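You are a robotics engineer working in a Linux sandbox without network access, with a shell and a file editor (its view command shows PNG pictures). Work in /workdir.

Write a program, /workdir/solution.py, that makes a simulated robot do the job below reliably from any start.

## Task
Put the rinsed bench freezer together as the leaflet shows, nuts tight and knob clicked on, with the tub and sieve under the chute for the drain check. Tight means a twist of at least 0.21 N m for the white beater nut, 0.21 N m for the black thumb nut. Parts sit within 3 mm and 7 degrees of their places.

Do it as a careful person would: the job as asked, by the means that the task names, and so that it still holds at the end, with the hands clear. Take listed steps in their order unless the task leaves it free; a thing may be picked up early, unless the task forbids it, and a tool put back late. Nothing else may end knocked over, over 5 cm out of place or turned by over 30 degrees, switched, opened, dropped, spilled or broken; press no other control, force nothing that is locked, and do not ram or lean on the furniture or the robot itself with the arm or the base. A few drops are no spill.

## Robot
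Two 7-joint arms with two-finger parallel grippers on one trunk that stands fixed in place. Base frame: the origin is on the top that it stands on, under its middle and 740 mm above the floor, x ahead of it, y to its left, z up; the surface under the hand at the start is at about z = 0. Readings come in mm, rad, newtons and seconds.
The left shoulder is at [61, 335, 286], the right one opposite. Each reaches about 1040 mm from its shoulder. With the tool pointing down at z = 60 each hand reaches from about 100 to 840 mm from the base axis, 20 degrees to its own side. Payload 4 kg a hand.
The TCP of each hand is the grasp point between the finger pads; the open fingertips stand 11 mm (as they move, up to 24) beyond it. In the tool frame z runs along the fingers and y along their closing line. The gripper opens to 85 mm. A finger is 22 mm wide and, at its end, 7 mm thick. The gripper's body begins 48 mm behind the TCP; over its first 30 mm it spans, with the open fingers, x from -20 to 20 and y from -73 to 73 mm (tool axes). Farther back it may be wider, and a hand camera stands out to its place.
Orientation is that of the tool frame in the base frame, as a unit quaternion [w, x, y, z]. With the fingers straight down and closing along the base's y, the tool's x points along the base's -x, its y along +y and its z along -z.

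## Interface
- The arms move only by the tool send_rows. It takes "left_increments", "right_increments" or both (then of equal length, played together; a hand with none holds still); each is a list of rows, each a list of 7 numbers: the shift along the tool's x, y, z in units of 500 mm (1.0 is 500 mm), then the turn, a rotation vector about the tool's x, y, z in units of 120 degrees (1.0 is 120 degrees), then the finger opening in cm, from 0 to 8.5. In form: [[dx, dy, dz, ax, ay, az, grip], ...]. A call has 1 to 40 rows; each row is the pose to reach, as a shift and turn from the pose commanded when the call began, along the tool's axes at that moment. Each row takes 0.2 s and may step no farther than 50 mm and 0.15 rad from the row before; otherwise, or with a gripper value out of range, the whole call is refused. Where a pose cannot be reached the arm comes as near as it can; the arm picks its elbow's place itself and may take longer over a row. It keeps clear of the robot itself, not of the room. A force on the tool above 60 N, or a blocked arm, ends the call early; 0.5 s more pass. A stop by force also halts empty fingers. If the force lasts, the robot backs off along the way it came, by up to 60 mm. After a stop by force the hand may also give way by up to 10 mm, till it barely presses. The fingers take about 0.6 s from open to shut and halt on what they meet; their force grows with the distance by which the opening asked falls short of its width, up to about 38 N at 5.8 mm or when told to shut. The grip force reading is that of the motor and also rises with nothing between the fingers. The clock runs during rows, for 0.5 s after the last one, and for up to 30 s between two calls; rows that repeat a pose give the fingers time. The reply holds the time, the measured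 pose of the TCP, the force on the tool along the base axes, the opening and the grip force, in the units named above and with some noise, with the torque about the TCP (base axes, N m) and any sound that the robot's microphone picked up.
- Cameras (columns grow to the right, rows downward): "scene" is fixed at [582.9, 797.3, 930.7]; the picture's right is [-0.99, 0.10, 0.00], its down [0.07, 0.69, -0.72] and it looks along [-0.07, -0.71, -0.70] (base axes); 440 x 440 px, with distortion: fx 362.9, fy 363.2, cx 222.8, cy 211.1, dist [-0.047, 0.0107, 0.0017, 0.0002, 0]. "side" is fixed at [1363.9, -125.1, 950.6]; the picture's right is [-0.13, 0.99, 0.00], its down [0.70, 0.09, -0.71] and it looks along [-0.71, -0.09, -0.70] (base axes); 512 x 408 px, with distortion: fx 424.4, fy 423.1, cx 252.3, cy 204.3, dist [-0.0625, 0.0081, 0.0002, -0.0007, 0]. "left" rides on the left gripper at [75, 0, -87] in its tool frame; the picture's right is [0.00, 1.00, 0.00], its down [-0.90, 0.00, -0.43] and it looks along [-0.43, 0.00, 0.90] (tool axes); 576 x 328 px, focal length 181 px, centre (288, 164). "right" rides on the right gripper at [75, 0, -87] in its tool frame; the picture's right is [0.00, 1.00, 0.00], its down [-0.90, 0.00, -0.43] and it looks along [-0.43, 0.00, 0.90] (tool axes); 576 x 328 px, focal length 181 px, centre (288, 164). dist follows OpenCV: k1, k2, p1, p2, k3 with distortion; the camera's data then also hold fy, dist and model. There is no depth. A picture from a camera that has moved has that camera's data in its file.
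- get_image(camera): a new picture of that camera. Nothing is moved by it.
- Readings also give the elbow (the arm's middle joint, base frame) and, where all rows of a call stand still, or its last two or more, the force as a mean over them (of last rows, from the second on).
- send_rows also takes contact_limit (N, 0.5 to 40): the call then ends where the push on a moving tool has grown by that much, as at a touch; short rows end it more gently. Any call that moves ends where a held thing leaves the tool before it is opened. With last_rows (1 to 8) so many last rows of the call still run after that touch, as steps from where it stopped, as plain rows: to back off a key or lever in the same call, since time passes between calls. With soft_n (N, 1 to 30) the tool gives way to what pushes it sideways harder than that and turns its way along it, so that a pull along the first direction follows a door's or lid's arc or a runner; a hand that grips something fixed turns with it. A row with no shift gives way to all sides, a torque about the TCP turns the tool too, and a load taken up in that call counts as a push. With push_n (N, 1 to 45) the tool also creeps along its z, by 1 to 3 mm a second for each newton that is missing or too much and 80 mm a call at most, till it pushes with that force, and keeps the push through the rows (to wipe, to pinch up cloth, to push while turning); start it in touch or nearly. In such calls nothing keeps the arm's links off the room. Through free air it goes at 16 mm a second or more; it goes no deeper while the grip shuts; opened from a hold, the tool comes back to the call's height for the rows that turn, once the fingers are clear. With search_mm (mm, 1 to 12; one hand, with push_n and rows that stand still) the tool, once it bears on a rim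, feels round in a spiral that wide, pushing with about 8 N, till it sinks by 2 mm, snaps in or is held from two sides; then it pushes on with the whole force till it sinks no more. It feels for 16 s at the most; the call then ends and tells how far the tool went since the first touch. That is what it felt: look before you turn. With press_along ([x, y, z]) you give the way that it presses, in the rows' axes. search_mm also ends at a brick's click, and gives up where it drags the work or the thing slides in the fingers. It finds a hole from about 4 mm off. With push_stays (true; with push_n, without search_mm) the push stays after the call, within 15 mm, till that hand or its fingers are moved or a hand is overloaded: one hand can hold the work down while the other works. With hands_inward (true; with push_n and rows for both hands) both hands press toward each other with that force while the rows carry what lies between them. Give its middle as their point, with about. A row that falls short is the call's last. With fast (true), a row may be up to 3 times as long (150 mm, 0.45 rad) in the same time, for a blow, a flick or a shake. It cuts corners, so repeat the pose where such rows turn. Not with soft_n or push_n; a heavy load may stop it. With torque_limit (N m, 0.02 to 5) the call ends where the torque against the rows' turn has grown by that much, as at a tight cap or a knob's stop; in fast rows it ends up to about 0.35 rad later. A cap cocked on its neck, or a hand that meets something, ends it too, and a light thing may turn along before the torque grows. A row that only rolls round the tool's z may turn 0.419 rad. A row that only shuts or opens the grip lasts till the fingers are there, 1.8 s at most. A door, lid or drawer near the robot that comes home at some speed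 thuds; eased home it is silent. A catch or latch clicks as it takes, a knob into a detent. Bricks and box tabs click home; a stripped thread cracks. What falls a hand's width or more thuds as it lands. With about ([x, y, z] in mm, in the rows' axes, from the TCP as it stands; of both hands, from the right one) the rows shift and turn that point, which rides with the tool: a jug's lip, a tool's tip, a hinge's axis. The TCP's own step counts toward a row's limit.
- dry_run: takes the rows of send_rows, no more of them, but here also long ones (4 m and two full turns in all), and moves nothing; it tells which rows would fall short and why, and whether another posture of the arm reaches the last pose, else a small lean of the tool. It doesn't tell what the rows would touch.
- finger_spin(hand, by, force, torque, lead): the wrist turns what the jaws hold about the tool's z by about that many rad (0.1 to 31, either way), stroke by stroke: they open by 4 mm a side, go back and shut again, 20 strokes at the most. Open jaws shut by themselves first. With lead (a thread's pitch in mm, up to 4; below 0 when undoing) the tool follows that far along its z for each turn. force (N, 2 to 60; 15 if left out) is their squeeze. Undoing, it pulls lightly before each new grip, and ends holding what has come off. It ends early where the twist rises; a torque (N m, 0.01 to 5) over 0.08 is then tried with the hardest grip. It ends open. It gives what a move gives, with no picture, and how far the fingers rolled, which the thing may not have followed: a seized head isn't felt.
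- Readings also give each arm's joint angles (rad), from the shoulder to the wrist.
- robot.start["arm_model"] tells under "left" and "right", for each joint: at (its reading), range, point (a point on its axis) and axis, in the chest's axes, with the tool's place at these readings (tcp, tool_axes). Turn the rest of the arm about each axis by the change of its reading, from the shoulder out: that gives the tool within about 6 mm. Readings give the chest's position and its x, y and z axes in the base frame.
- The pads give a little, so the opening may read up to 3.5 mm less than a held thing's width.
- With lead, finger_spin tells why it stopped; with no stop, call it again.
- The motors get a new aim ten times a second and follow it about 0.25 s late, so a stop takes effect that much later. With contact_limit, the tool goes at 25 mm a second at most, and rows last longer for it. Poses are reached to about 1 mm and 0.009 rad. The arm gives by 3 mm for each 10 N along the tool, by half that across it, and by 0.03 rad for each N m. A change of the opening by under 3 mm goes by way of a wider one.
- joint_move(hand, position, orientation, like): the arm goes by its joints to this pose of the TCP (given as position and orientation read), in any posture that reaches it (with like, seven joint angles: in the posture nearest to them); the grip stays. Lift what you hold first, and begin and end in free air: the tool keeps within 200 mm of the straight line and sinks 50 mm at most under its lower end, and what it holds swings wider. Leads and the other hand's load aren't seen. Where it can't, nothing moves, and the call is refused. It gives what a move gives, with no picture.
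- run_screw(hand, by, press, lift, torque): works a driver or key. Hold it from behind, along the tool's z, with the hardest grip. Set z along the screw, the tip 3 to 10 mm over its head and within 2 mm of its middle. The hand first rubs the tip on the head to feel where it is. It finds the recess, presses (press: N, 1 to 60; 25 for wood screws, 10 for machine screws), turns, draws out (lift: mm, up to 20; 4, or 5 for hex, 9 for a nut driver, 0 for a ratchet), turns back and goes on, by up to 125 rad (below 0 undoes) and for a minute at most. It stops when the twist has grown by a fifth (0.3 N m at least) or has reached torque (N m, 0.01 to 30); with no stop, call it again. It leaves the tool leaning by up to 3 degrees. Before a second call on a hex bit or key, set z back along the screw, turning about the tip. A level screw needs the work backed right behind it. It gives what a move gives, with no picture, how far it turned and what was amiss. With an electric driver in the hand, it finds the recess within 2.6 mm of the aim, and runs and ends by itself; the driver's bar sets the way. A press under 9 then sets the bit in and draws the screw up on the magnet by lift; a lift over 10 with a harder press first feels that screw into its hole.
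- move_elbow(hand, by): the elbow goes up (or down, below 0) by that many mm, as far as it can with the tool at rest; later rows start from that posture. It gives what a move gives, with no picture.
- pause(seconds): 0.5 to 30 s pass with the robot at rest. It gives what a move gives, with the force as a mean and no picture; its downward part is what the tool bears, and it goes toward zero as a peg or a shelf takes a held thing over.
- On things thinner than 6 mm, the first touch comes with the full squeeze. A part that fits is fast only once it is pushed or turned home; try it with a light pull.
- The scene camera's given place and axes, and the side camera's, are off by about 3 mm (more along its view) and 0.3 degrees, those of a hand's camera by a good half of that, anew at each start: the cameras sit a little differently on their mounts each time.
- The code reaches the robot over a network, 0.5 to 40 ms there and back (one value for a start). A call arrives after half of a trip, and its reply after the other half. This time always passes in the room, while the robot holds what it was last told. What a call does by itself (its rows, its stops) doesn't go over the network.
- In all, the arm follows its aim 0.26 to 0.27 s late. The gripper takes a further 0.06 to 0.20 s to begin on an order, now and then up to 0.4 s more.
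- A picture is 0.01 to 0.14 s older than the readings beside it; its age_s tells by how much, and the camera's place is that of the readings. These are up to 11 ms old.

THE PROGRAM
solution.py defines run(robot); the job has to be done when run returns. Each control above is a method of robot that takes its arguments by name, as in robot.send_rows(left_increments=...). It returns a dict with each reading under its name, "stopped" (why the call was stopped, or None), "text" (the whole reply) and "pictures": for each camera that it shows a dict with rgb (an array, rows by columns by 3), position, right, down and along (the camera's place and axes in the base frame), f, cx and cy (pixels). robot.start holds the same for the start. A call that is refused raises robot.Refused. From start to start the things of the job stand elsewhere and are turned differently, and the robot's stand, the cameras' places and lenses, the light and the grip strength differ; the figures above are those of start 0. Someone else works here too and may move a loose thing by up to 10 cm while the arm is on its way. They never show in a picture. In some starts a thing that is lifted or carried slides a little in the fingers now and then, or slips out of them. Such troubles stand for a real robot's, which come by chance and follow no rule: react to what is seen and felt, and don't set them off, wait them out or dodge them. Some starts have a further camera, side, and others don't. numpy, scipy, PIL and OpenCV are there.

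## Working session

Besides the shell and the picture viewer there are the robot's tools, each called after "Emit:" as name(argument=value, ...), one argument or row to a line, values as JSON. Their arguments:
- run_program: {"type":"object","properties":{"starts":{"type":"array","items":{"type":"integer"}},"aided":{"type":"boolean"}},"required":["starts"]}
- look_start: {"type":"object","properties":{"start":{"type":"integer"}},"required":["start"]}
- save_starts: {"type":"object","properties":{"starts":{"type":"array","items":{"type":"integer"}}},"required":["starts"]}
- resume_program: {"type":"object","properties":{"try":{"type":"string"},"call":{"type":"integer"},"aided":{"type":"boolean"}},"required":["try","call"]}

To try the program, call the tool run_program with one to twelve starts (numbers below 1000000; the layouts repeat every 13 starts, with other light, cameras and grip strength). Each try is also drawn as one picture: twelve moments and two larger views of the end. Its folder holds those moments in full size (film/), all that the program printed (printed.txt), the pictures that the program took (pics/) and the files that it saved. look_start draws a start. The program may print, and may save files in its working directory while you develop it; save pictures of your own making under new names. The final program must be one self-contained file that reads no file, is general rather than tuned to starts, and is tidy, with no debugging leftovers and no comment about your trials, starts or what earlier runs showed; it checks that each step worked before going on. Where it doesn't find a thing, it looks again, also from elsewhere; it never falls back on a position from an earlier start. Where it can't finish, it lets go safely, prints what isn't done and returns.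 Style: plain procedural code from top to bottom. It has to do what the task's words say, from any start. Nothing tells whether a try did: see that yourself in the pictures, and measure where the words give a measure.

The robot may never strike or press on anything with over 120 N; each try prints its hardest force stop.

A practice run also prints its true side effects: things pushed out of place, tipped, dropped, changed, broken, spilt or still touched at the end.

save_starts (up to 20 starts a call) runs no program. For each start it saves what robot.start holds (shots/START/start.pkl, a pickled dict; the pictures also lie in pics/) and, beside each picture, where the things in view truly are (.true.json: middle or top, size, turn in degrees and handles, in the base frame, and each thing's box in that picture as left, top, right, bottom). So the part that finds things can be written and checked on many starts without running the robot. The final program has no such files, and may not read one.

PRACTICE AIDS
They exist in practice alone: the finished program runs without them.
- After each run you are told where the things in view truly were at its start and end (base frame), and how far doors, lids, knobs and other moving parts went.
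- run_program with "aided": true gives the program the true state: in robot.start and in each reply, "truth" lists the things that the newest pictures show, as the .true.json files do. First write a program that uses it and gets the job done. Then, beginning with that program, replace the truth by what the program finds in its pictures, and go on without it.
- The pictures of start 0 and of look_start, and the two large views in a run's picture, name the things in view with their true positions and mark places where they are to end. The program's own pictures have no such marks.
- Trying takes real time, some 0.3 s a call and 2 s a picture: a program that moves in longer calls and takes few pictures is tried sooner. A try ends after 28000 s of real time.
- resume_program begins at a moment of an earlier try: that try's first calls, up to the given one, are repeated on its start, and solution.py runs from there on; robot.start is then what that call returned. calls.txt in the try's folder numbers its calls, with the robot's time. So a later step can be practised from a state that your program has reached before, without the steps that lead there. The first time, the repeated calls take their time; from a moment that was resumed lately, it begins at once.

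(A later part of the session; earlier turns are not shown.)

View /workdir/view/m.png

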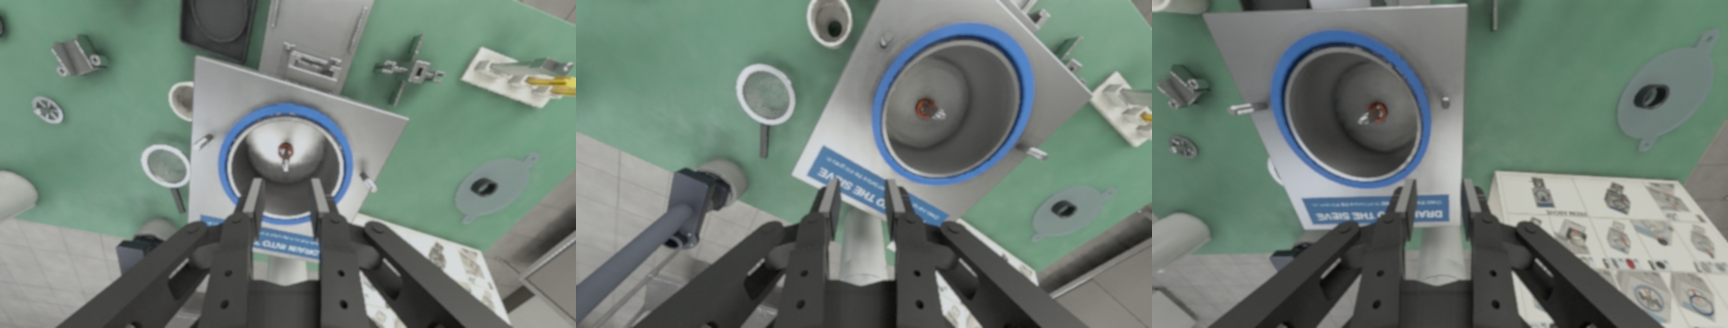

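```bash
cd /workdir; cat src/[0-8]*.py > solution.py; python3 -m py_compile solution.py; rm -rf src_v6; cp -r src src_v6; awk 'length>120{print FILENAME": "FNR}' solution.py; grep -n "open(\|pickle\|truth" solution.py; sed -n '/^def tighten/,/^def inspect/p' solution.py
```

```text
def tighten(*names):
    """Grips these nuts anew, one after the other, till all of them hold the twist.

    The fingers may creep round a tight nut, so in a later round it does not count how far they rolled.
    """
    for attempt in range(4):
        turned, all_tight = 0, True
        for name in names:
            plan = fitted[name]
            hand, stance = plan['hand'], plan['end'] @ plan['grip']
            openings[hand] = plan['across'] + 12
            travel(hand, stance)
            done, tight = spin(plan, 5) if arrive(hand, stance) else (0, False)
            rise(hand, 20)
            turned, all_tight = turned + done, all_tight and tight
        if all_tight and (turned < 0.15 or attempt > 0):
            return
    raise Stuck(f"the {' and the '.join(names)} did not get tight")


def inspect(plan):
```

Emit:
run_program(
  starts=[57,58,59,60,61,62,63,64,65,66],
  aided=false,
)

```text
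start 57: the program ran to its end; ended at 1875 s after 703 calls; force stops 0; side effects: none; picture: runs/030_start57/film.png
truly, at the start (base frame, mm): shaft seal middle [560.0, -407.0, 6.0], turned -114.0 degrees; lid gasket middle [358.0, -452.0, 5.0], turned 93.0 degrees; small beater middle [409.0, -469.0, 27.0], turned 119.0 degrees; scraper middle [601.0, -677.0, 41.0], turned 92.0 degrees; scraper middle [599.0, -623.0, 41.0], turned 92.0 degrees; barrel lid middle [426.0, -708.0, 12.0], turned -68.0 degrees; feed hopper middle [340.0, 45.0, 29.0], turned 89.0 degrees; finger guard middle [463.0, 167.0, 11.0], turned -11.0 degrees; hopper cover middle [403.0, 272.0, 13.0], turned 110.0 degrees; outlet gate middle [597.0, -559.0, 58.0], turned 92.0 degrees; drip pan middle [550.0, -61.0, 10.0], turned 84.0 degrees; drain tub middle [569.0, 89.0, 27.0], turned 96.0 degrees; small sieve middle [340.0, -74.0, 18.0], turned 17.0 degrees; outlet chute middle [171.0, -211.0, 14.0], turned -108.0 degrees; white beater nut middle [509.0, -369.0, 9.0], turned -92.0 degrees; black thumb nut middle [383.0, 106.0, 9.0], turned 13.0 degrees
truly, at the end (base frame, mm): shaft seal middle [355.0, -250.0, 101.0], turned -98.0 degrees; lid gasket middle [355.0, -251.0, 173.0], turned 119.0 degrees; small beater middle [355.0, -250.0, 124.0], turned -90.0 degrees; scraper middle [355.0, -201.0, 135.0], turned 88.0 degrees; scraper middle [355.0, -298.0, 135.0], turned -90.0 degrees; barrel lid middle [355.0, -250.0, 190.0], turned 90.0 degrees; feed hopper middle [321.0, -250.0, 215.0], turned 44.0 degrees; finger guard middle [320.0, -249.0, 229.0], turned -42.0 degrees; hopper cover middle [320.0, -249.0, 251.0], turned 65.0 degrees; outlet gate middle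 [469.0, -250.0, 140.0], turned -90.0 degrees; drip pan middle [548.0, -251.0, 14.0], turned 0.0 degrees; drain tub middle [549.0, -250.0, 35.0], turned 67.0 degrees; small sieve middle [547.0, -214.0, 53.0], turned 90.0 degrees; outlet chute middle [502.0, -250.0, 85.0], turned 90.0 degrees; white beater nut middle [355.0, -250.0, 159.0], turned -6.0 degrees; black thumb nut middle [375.0, -159.0, 193.0], turned -41.0 degrees
Trying again: the beater met something on its way down
Trying again: the scraper 1 has slipped out of the fingers
Trying again: the scraper 2 has slipped out of the fingers
Trying again: the fingers met something on their way to the scraper 2
The freezer is put together.

start 58: the program ran to its end; ended at 1546 s after 550 calls; force stops 0; side effects: none; picture: runs/030_start58/film.png
truly, at the start (base frame, mm): shaft seal middle [486.0, -544.0, 6.0], turned -179.0 degrees; lid gasket middle [321.0, -433.0, 5.0], turned 103.0 degrees; small beater middle [513.0, -417.0, 26.0], turned 96.0 degrees; scraper middle [554.0, -676.0, 41.0], turned 89.0 degrees; scraper middle [555.0, -622.0, 41.0], turned 89.0 degrees; barrel lid middle [350.0, -747.0, 12.0], turned -6.0 degrees; feed hopper middle [377.0, -82.0, 29.0], turned 110.0 degrees; finger guard middle [280.0, 199.0, 11.0], turned -21.0 degrees; hopper cover middle [411.0, 255.0, 13.0], turned 97.0 degrees; outlet gate middle [556.0, -558.0, 58.0], turned 89.0 degrees; drip pan middle [517.0, -101.0, 10.0], turned -92.0 degrees; drain tub middle [531.0, 41.0, 27.0], turned -11.0 degrees; small sieve middle [197.0, -42.0, 18.0], turned -164.0 degrees; outlet chute middle [395.0, 114.0, 14.0], turned 120.0 degrees; white beater nut middle [625.0, -197.0, 9.0], turned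 -175.0 degrees; black thumb nut middle [628.0, 29.0, 9.0], turned -80.0 degrees
truly, at the end (base frame, mm): shaft seal middle [355.0, -249.0, 101.0], turned -113.0 degrees; lid gasket middle [356.0, -250.0, 173.0], turned 134.0 degrees; small beater middle [355.0, -249.0, 124.0], turned -90.0 degrees; scraper middle [355.0, -298.0, 135.0], turned -90.0 degrees; scraper middle [355.0, -201.0, 135.0], turned 90.0 degrees; barrel lid middle [355.0, -250.0, 190.0], turned 90.0 degrees; feed hopper middle [321.0, -251.0, 215.0], turned 64.0 degrees; finger guard middle [321.0, -251.0, 229.0], turned -56.0 degrees; hopper cover middle [321.0, -250.0, 251.0], turned 52.0 degrees; outlet gate middle [469.0, -250.0, 140.0], turned -90.0 degrees; drip pan middle [547.0, -249.0, 14.0], turned 180.0 degrees; drain tub middle [548.0, -250.0, 35.0], turned -41.0 degrees; small sieve middle [546.0, -215.0, 53.0], turned 89.0 degrees; outlet chute middle [502.0, -250.0, 85.0], turned 90.0 degrees; white beater nut middle [355.0, -250.0, 159.0], turned -131.0 degrees; black thumb nut middle [375.0, -159.0, 193.0], turned -87.0 degrees
Trying again: the fingers met something on their way to the black nut 2
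The freezer is put together.

start 59: the program ran to its end; ended at 1643 s after 541 calls; force stops 0; side effects: none; picture: runs/030_start59/film.png
truly, at the start (base frame, mm): shaft seal middle [611.0, -371.0, 6.0], turned 7.0 degrees; lid gasket middle [313.0, -439.0, 5.0], turned 115.0 degrees; small beater middle [490.0, -466.0, 26.0], turned 151.0 degrees; scraper middle [589.0, -625.0, 41.0], turned 83.0 degrees; scraper middle [596.0, -572.0, 41.0], turned 83.0 degrees; barrel lid middle [383.0, -685.0, 12.0], turned 20.0 degrees; feed hopper middle [236.0, 12.0, 29.0], turned -137.0 degrees; finger guard middle [267.0, 187.0, 11.0], turned -34.0 degrees; hopper cover middle [405.0, 219.0, 13.0], turned 166.0 degrees; outlet gate middle [604.0, -509.0, 58.0], turned 83.0 degrees; drip pan middle [560.0, -69.0, 10.0], turned 83.0 degrees; drain tub middle [580.0, 75.0, 27.0], turned 61.0 degrees; small sieve middle [364.0, -52.0, 18.0], turned 73.0 degrees; outlet chute middle [371.0, 101.0, 14.0], turned 121.0 degrees; white beater nut middle [608.0, -430.0, 9.0], turned -30.0 degrees; black thumb nut middle [608.0, 207.0, 9.0], turned -106.0 degrees
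truly, at the end (base frame, mm): shaft seal middle [355.0, -249.0, 101.0], turned 21.0 degrees; lid gasket middle [355.0, -251.0, 173.0], turned 145.0 degrees; small beater middle [355.0, -250.0, 124.0], turned -94.0 degrees; scraper middle [359.0, -202.0, 135.0], turned 90.0 degrees; scraper middle [352.0, -298.0, 135.0], turned -95.0 degrees; barrel lid middle [355.0, -250.0, 190.0], turned 90.0 degrees; feed hopper middle [321.0, -250.0, 215.0], turned 179.0 degrees; finger guard middle [321.0, -250.0, 229.0], turned -93.0 degrees; hopper cover middle [321.0, -249.0, 251.0], turned 121.0 degrees; outlet gate middle [469.0, -250.0, 140.0], turned -90.0 degrees; drip pan middle [548.0, -251.0, 14.0], turned 0.0 degrees; drain tub middle [547.0, -251.0, 35.0], turned 31.0 degrees; small sieve middle [548.0, -215.0, 53.0], turned 90.0 degrees; outlet chute middle [502.0, -250.0, 85.0], turned 90.0 degrees; white beater nut middle [355.0, -250.0, 159.0], turned 50.0 degrees; black thumb nut middle [375.0, -341.0, 193.0], turned 69.0 degrees
The freezer is put together.

start 60: the program ran to its end; ended at 1468 s after 527 calls; force stops 0; side effects: none; picture: runs/030_start60/film.png
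truly, at the start (base frame, mm): shaft seal middle [604.0, -451.0, 6.0], turned 83.0 degrees; lid gasket middle [340.0, -465.0, 5.0], turned 79.0 degrees; small beater middle [475.0, -414.0, 26.0], turned 117.0 degrees; scraper middle [575.0, -643.0, 41.0], turned 90.0 degrees; scraper middle [575.0, -589.0, 41.0], turned 90.0 degrees; barrel lid middle [404.0, -682.0, 12.0], turned -13.0 degrees; feed hopper middle [125.0, -161.0, 29.0], turned -111.0 degrees; finger guard middle [523.0, 199.0, 11.0], turned -173.0 degrees; hopper cover middle [312.0, 149.0, 13.0], turned -61.0 degrees; outlet gate middle [575.0, -525.0, 58.0], turned 90.0 degrees; drip pan middle [579.0, -92.0, 10.0], turned 87.0 degrees; drain tub middle [578.0, 57.0, 27.0], turned 97.0 degrees; small sieve middle [393.0, -29.0, 18.0], turned 99.0 degrees; outlet chute middle [471.0, 16.0, 14.0], turned 94.0 degrees; white beater nut middle [596.0, -366.0, 9.0], turned 52.0 degrees; black thumb nut middle [476.0, 108.0, 9.0], turned -47.0 degrees
truly, at the end (base frame, mm): shaft seal middle [355.0, -250.0, 101.0], turned 69.0 degrees; lid gasket middle [356.0, -249.0, 173.0], turned 123.0 degrees; small beater middle [355.0, -250.0, 124.0], turned -90.0 degrees; scraper middle [355.0, -202.0, 135.0], turned 90.0 degrees; scraper middle [355.0, -299.0, 135.0], turned -90.0 degrees; barrel lid middle [355.0, -250.0, 190.0], turned 90.0 degrees; feed hopper middle [321.0, -250.0, 215.0], turned 23.0 degrees; finger guard middle [320.0, -250.0, 229.0], turned 142.0 degrees; hopper cover middle [321.0, -250.0, 251.0], turned -106.0 degrees; outlet gate middle [469.0, -250.0, 140.0], turned -90.0 degrees; drip pan middle [548.0, -251.0, 14.0], turned 0.0 degrees; drain tub middle [547.0, -251.0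, 35.0], turned 68.0 degrees; small sieve middle [546.0, -216.0, 53.0], turned 90.0 degrees; outlet chute middle [502.0, -250.0, 85.0], turned 90.0 degrees; white beater nut middle [355.0, -250.0, 159.0], turned 115.0 degrees; black thumb nut middle [375.0, -159.0, 193.0], turned -78.0 degrees
The freezer is put together.

start 61: the program ran to its end; ended at 1542 s after 537 calls; force stops 0; side effects: none; picture: runs/030_start61/film.png
truly, at the start (base frame, mm): shaft seal middle [551.0, -348.0, 6.0], turned -23.0 degrees; lid gasket middle [323.0, -477.0, 5.0], turned 94.0 degrees; small beater middle [499.0, -460.0, 26.0], turned 146.0 degrees; scraper middle [549.0, -700.0, 41.0], turned 84.0 degrees; scraper middle [555.0, -647.0, 41.0], turned 84.0 degrees; barrel lid middle [389.0, -708.0, 12.0], turned 173.0 degrees; feed hopper middle [254.0, -70.0, 29.0], turned 121.0 degrees; finger guard middle [540.0, 283.0, 11.0], turned 113.0 degrees; hopper cover middle [405.0, 184.0, 13.0], turned -145.0 degrees; outlet gate middle [562.0, -583.0, 58.0], turned 84.0 degrees; drip pan middle [553.0, -94.0, 10.0], turned 90.0 degrees; drain tub middle [562.0, 63.0, 27.0], turned 72.0 degrees; small sieve middle [402.0, -20.0, 18.0], turned 94.0 degrees; outlet chute middle [326.0, 49.0, 14.0], turned 95.0 degrees; white beater nut middle [612.0, -407.0, 9.0], turned 7.0 degrees; black thumb nut middle [452.0, 259.0, 9.0], turned -111.0 degrees
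truly, at the end (base frame, mm): shaft seal middle [356.0, -250.0, 101.0], turned 85.0 degrees; lid gasket middle [355.0, -251.0, 173.0], turned 139.0 degrees; small beater middle [355.0, -250.0, 124.0], turned -90.0 degrees; scraper middle [354.0, -299.0, 135.0], turned -90.0 degrees; scraper middle [355.0, -201.0, 135.0], turned 90.0 degrees; barrel lid middle [355.0, -250.0, 190.0], turned 90.0 degrees; feed hopper middle [320.0, -250.0, 215.0], turned 79.0 degrees; finger guard middle [321.0, -250.0, 229.0], turned 128.0 degrees; hopper cover middle [320.0, -250.0, 251.0], turned 170.0 degrees; outlet gate middle [469.0, -250.0, 140.0], turned -89.0 degrees; drip pan middle [547.0, -250.0, 14.0], turned 0.0 degrees; drain tub middle [547.0, -250.0, 35.0], turned 42.0 degrees; small sieve middle [546.0, -217.0, 53.0], turned 90.0 degrees; outlet chute middle [502.0, -250.0, 85.0], turned 90.0 degrees; white beater nut middle [355.0, -250.0, 159.0], turned 48.0 degrees; black thumb nut middle [375.0, -341.0, 193.0], turned 133.0 degrees
The freezer is put together.

start 62: the program ran to its end; ended at 1523 s after 546 calls; force stops 0; side effects: none; picture: runs/030_start62/film.png
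truly, at the start (base frame, mm): shaft seal middle [526.0, -362.0, 6.0], turned 150.0 degrees; lid gasket middle [318.0, -411.0, 5.0], turned 90.0 degrees; small beater middle [490.0, -469.0, 26.0], turned 141.0 degrees; scraper middle [587.0, -621.0, 41.0], turned 90.0 degrees; scraper middle [587.0, -567.0, 41.0], turned 90.0 degrees; barrel lid middle [399.0, -708.0, 12.0], turned 120.0 degrees; feed hopper middle [272.0, -41.0, 29.0], turned -134.0 degrees; finger guard middle [381.0, 142.0, 11.0], turned 89.0 degrees; hopper cover middle [293.0, 256.0, 13.0], turned -27.0 degrees; outlet gate middle [586.0, -504.0, 58.0], turned 90.0 degrees; drip pan middle [563.0, -100.0, 10.0], turned 82.0 degrees; drain tub middle [548.0, 50.0, 27.0], turned 93.0 degrees; small sieve middle [415.0, 7.0, 18.0], turned 85.0 degrees; outlet chute middle [506.0, 149.0, 14.0], turned 4.0 degrees; white beater nut middle [630.0, -228.0, 9.0], turned -160.0 degrees; black thumb nut middle [280.0, 80.0, 9.0], turned -60.0 degrees
truly, at the end (base frame, mm): shaft seal middle [355.0, -250.0, 101.0], turned -142.0 degrees; lid gasket middle [355.0, -250.0, 173.0], turned 104.0 degrees; small beater middle [355.0, -250.0, 124.0], turned -90.0 degrees; scraper middle [355.0, -299.0, 135.0], turned -89.0 degrees; scraper middle [355.0, -202.0, 135.0], turned 90.0 degrees; barrel lid middle [355.0, -250.0, 190.0], turned 90.0 degrees; feed hopper middle [321.0, -250.0, 215.0], turned -179.0 degrees; finger guard middle [320.0, -250.0, 229.0], turned 44.0 degrees; hopper cover middle [321.0, -250.0, 251.0], turned -87.0 degrees; outlet gate middle [468.0, -250.0, 140.0], turned -90.0 degrees; drip pan middle [548.0, -249.0, 14.0], turned 0.0 degrees; drain tub middle [548.0, -250.0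, 35.0], turned 63.0 degrees; small sieve middle [548.0, -214.0, 53.0], turned 90.0 degrees; outlet chute middle [502.0, -250.0, 85.0], turned 90.0 degrees; white beater nut middle [355.0, -250.0, 159.0], turned -130.0 degrees; black thumb nut middle [375.0, -341.0, 193.0], turned -172.0 degrees
The freezer is put together.

start 63: the program ran to its end; ended at 1577 s after 566 calls; force stops 0; side effects: none; picture: runs/030_start63/film.png
truly, at the start (base frame, mm): shaft seal middle [589.0, -491.0, 6.0], turned -25.0 degrees; lid gasket middle [381.0, -459.0, 5.0], turned 102.0 degrees; small beater middle [471.0, -428.0, 26.0], turned 122.0 degrees; scraper middle [572.0, -686.0, 41.0], turned 91.0 degrees; scraper middle [571.0, -632.0, 41.0], turned 91.0 degrees; barrel lid middle [405.0, -687.0, 12.0], turned 100.0 degrees; feed hopper middle [300.0, -43.0, 29.0], turned 70.0 degrees; finger guard middle [270.0, 253.0, 11.0], turned 160.0 degrees; hopper cover middle [406.0, 101.0, 13.0], turned -79.0 degrees; outlet gate middle [570.0, -569.0, 58.0], turned 91.0 degrees; drip pan middle [546.0, -75.0, 10.0], turned -78.0 degrees; drain tub middle [537.0, 72.0, 27.0], turned 91.0 degrees; small sieve middle [402.0, -44.0, 18.0], turned 88.0 degrees; outlet chute middle [175.0, -155.0, 14.0], turned -85.0 degrees; white beater nut middle [604.0, -437.0, 9.0], turned 27.0 degrees; black thumb nut middle [576.0, 217.0, 9.0], turned 42.0 degrees
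truly, at the end (base frame, mm): shaft seal middle [355.0, -250.0, 101.0], turned 35.0 degrees; lid gasket middle [356.0, -249.0, 173.0], turned 132.0 degrees; small beater middle [355.0, -250.0, 124.0], turned -91.0 degrees; scraper middle [355.0, -299.0, 135.0], turned -92.0 degrees; scraper middle [356.0, -201.0, 135.0], turned 89.0 degrees; barrel lid middle [355.0, -250.0, 190.0], turned 90.0 degrees; feed hopper middle [321.0, -249.0, 215.0], turned 40.0 degrees; finger guard middle [321.0, -249.0, 229.0], turned 99.0 degrees; hopper cover middle [321.0, -250.0, 251.0], turned -109.0 degrees; outlet gate middle [468.0, -250.0, 140.0], turned -90.0 degrees; drip pan middle [548.0, -251.0, 14.0], turned 180.0 degrees; drain tub middle [546.0, -250.0, 35.0], turned 60.0 degrees; small sieve middle [547.0, -214.0, 53.0], turned 90.0 degrees; outlet chute middle [502.0, -250.0, 85.0], turned 90.0 degrees; white beater nut middle [355.0, -250.0, 159.0], turned 62.0 degrees; black thumb nut middle [375.0, -159.0, 193.0], turned -17.0 degrees
The freezer is put together.

start 64: the program ran to its end; ended at 1544 s after 556 calls; force stops 0; side effects: none; picture: runs/030_start64/film.png
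truly, at the start (base frame, mm): shaft seal middle [526.0, -338.0, 6.0], turned -112.0 degrees; lid gasket middle [355.0, -427.0, 5.0], turned 97.0 degrees; small beater middle [478.0, -450.0, 26.0], turned 105.0 degrees; scraper middle [528.0, -716.0, 41.0], turned 95.0 degrees; scraper middle [523.0, -662.0, 41.0], turned 95.0 degrees; barrel lid middle [383.0, -714.0, 12.0], turned -86.0 degrees; feed hopper middle [177.0, -178.0, 29.0], turned -45.0 degrees; finger guard middle [272.0, 139.0, 11.0], turned 93.0 degrees; hopper cover middle [409.0, 139.0, 13.0], turned -8.0 degrees; outlet gate middle [517.0, -599.0, 58.0], turned 95.0 degrees; drip pan middle [541.0, -94.0, 10.0], turned 88.0 degrees; drain tub middle [566.0, 34.0, 27.0], turned 94.0 degrees; small sieve middle [402.0, -21.0, 18.0], turned 94.0 degrees; outlet chute middle [466.0, 41.0, 14.0], turned 99.0 degrees; white beater nut middle [616.0, -293.0, 9.0], turned 25.0 degrees; black thumb nut middle [537.0, 187.0, 9.0], turned 31.0 degrees
truly, at the end (base frame, mm): shaft seal middle [355.0, -249.0, 101.0], turned -12.0 degrees; lid gasket middle [356.0, -249.0, 173.0], turned 128.0 degrees; small beater middle [355.0, -250.0, 124.0], turned -90.0 degrees; scraper middle [355.0, -299.0, 135.0], turned -90.0 degrees; scraper middle [355.0, -202.0, 135.0], turned 90.0 degrees; barrel lid middle [355.0, -250.0, 190.0], turned 90.0 degrees; feed hopper middle [320.0, -250.0, 215.0], turned 175.0 degrees; finger guard middle [319.0, -250.0, 229.0], turned 78.0 degrees; hopper cover middle [320.0, -251.0, 251.0], turned -53.0 degrees; outlet gate middle [469.0, -250.0, 140.0], turned -90.0 degrees; drip pan middle [547.0, -251.0, 14.0], turned 0.0 degrees; drain tub middle [548.0, -250.0,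 35.0], turned 64.0 degrees; small sieve middle [549.0, -214.0, 53.0], turned 90.0 degrees; outlet chute middle [502.0, -250.0, 85.0], turned 90.0 degrees; white beater nut middle [355.0, -250.0, 159.0], turned 48.0 degrees; black thumb nut middle [375.0, -341.0, 193.0], turned -138.0 degrees
Trying again: the black nut 1 has slipped out of the fingers
The freezer is put together.

start 65: the program ran to its end; ended at 1491 s after 523 calls; force stops 0; side effects: none; picture: runs/030_start65/film.png
truly, at the start (base frame, mm): shaft seal middle [595.0, -152.0, 6.0], turned 19.0 degrees; lid gasket middle [529.0, -348.0, 5.0], turned 127.0 degrees; small beater middle [655.0, -246.0, 26.0], turned 173.0 degrees; scraper middle [836.0, -268.0, 41.0], turned 143.0 degrees; scraper middle [793.0, -236.0, 41.0], turned 143.0 degrees; barrel lid middle [717.0, -470.0, 12.0], turned 46.0 degrees; feed hopper middle [141.0, -11.0, 29.0], turned 122.0 degrees; finger guard middle [200.0, -75.0, 11.0], turned 169.0 degrees; hopper cover middle [123.0, 109.0, 13.0], turned 36.0 degrees; outlet gate middle [742.0, -197.0, 58.0], turned 143.0 degrees; drip pan middle [415.0, 67.0, 10.0], turned 143.0 degrees; drain tub middle [310.0, 153.0, 27.0], turned 131.0 degrees; small sieve middle [263.0, 22.0, 18.0], turned 139.0 degrees; outlet chute middle [226.0, 237.0, 14.0], turned 126.0 degrees; white beater nut middle [582.0, 24.0, 9.0], turned 52.0 degrees; black thumb nut middle [134.0, 221.0, 9.0], turned 70.0 degrees
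truly, at the end (base frame, mm): shaft seal middle [392.0, -174.0, 101.0], turned 15.0 degrees; lid gasket middle [393.0, -174.0, 173.0], turned 145.0 degrees; small beater middle [392.0, -173.0, 124.0], turned 135.0 degrees; scraper middle [358.0, -140.0, 135.0], turned 136.0 degrees; scraper middle [427.0, -208.0, 135.0], turned -45.0 degrees; barrel lid middle [392.0, -173.0, 190.0], turned 135.0 degrees; feed hopper middle [368.0, -198.0, 215.0], turned 75.0 degrees; hopper cover middle [368.0, -199.0, 251.0], turned 6.0 degrees; outlet gate middle [473.0, -94.0, 140.0], turned 135.0 degrees; drip pan middle [529.0, -37.0, 14.0], turned -135.0 degrees; drain tub middle [530.0, -38.0, 35.0], turned 101.0 degrees; small sieve middle [504.0, -14.0, 53.0], turned 135.0 degrees; outlet chute middle [496.0, -69.0, 85.0], turned 135.0 degrees; white beater nut middle [392.0, -173.0, 159.0], turned -26.0 degrees; black thumb nut middle [471.0, -223.0, 193.0], turned 38.0 degrees; black thumb nut middle [342.0, -95.0, 193.0], turned 177.0 degrees
The freezer is put together.

start 66: the program ran to its end; ended at 1614 s after 585 calls; force stops 0; side effects: none; picture: runs/030_start66/film.png
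truly, at the start (base frame, mm): shaft seal middle [606.0, -433.0, 6.0], turned -173.0 degrees; lid gasket middle [388.0, -464.0, 5.0], turned 78.0 degrees; small beater middle [467.0, -418.0, 26.0], turned 138.0 degrees; scraper middle [603.0, -643.0, 41.0], turned 92.0 degrees; scraper middle [601.0, -589.0, 41.0], turned 92.0 degrees; barrel lid middle [424.0, -738.0, 12.0], turned 71.0 degrees; feed hopper middle [200.0, 39.0, 29.0], turned 116.0 degrees; finger guard middle [288.0, 131.0, 11.0], turned -148.0 degrees; hopper cover middle [396.0, 229.0, 13.0], turned 102.0 degrees; outlet gate middle [598.0, -525.0, 58.0], turned 92.0 degrees; drip pan middle [545.0, -93.0, 10.0], turned -4.0 degrees; drain tub middle [579.0, 45.0, 27.0], turned 100.0 degrees; small sieve middle [403.0, -42.0, 18.0], turned 94.0 degrees; outlet chute middle [465.0, 103.0, 14.0], turned 87.0 degrees; white beater nut middle [575.0, -719.0, 9.0], turned 131.0 degrees; black thumb nut middle [465.0, 302.0, 9.0], turned -57.0 degrees
truly, at the end (base frame, mm): shaft seal middle [355.0, -250.0, 101.0], turned -95.0 degrees; lid gasket middle [355.0, -251.0, 173.0], turned 106.0 degrees; small beater middle [356.0, -250.0, 124.0], turned -90.0 degrees; scraper middle [356.0, -202.0, 135.0], turned 90.0 degrees; scraper middle [356.0, -299.0, 135.0], turned -89.0 degrees; barrel lid middle [355.0, -250.0, 190.0], turned 90.0 degrees; feed hopper middle [321.0, -250.0, 215.0], turned 61.0 degrees; finger guard middle [321.0, -250.0, 229.0], turned 166.0 degrees; hopper cover middle [321.0, -251.0, 251.0], turned 57.0 degrees; outlet gate middle [469.0, -250.0, 140.0], turned -90.0 degrees; drip pan middle [547.0, -251.0, 14.0], turned 0.0 degrees; drain tub middle [547.0, -251.0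, 35.0], turned 70.0 degrees; small sieve middle [549.0, -215.0, 53.0], turned 90.0 degrees; outlet chute middle [502.0, -250.0, 85.0], turned 90.0 degrees; white beater nut middle [355.0, -250.0, 159.0], turned -159.0 degrees; black thumb nut middle [375.0, -159.0, 193.0], turned -139.0 degrees
Trying again: the beater has slipped out of the fingers
Trying again: the lid has slipped out of the fingers
The freezer is put together.
```

```bash
cd /workdir; python3 -m py_compile solution.py && echo ok; cat src/[0-8]*.py | cmp - solution.py && echo same; wc -l solution.py; ls runs | tail -12
```

```text
ok
same
1932 solution.py
029_start55
029_start56
030_start57
030_start58
030_start59
030_start60
030_start61
030_start62
030_start63
030_start64
030_start65
030_start66
```

View /workdir/runs/030_start59/film.png

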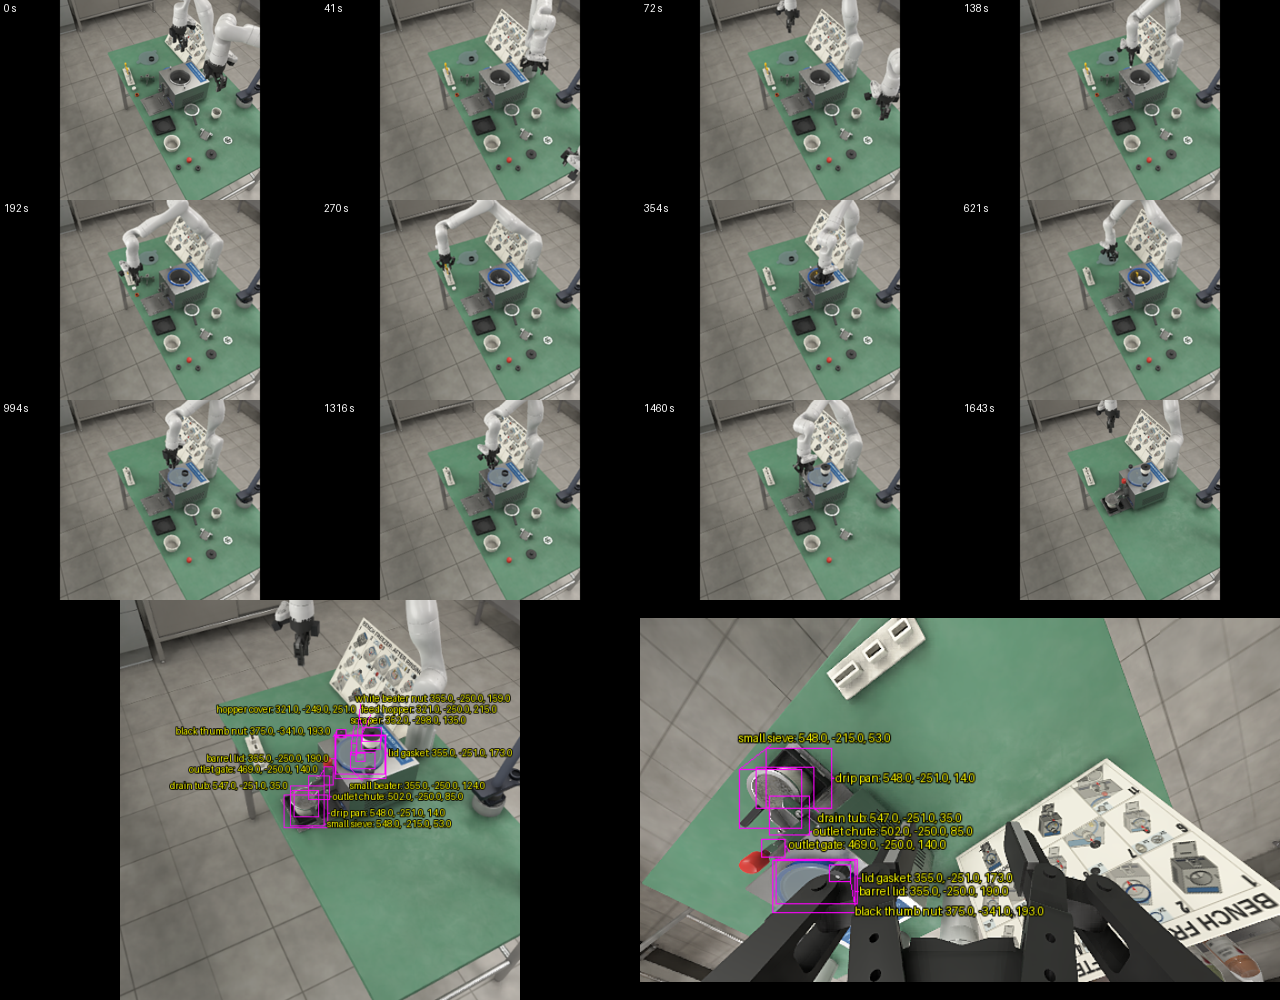

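View /workdir/runs/030_start65/film.png

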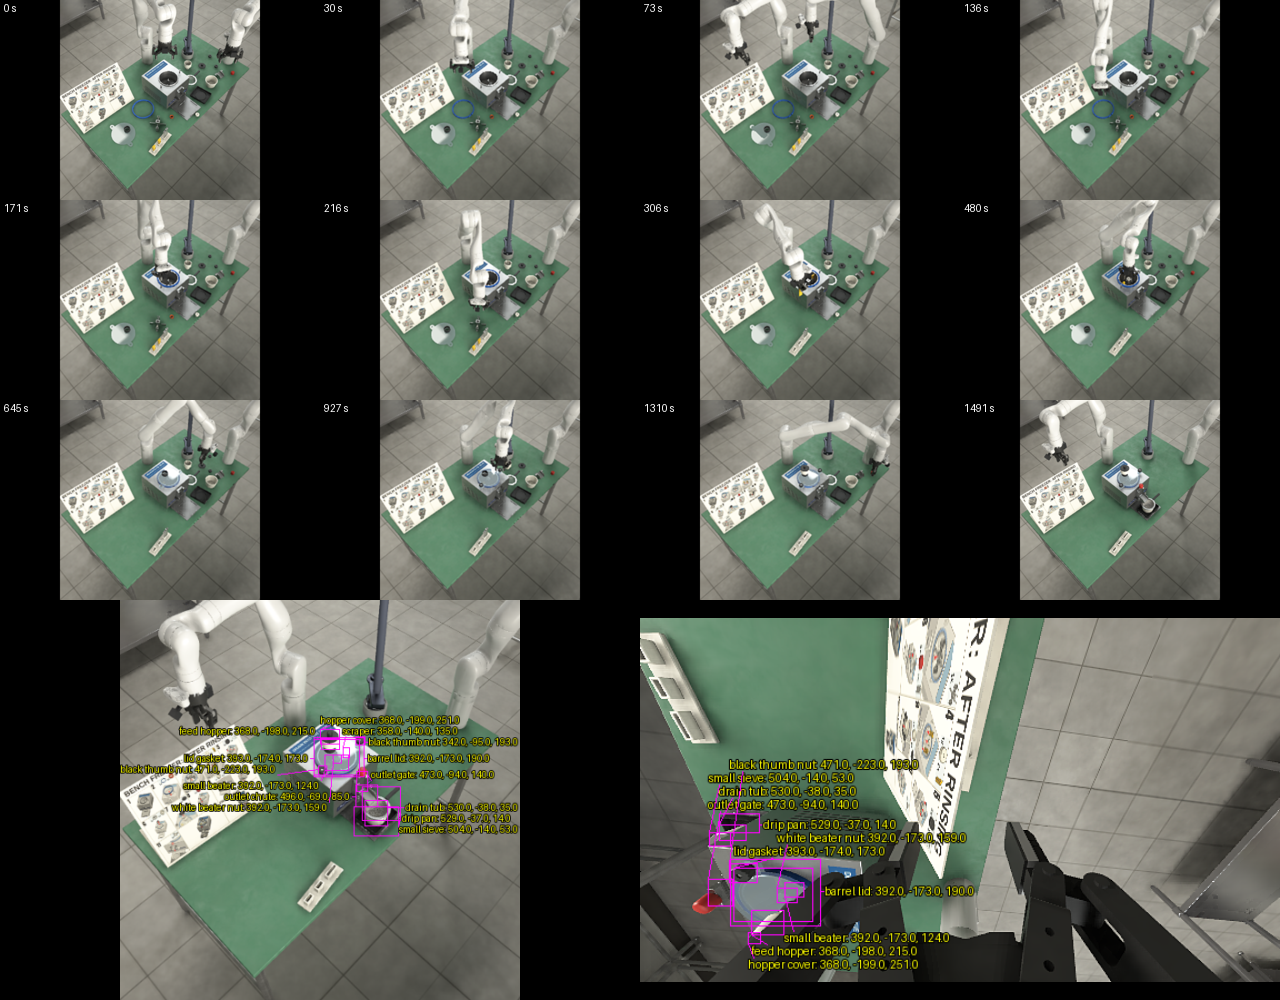

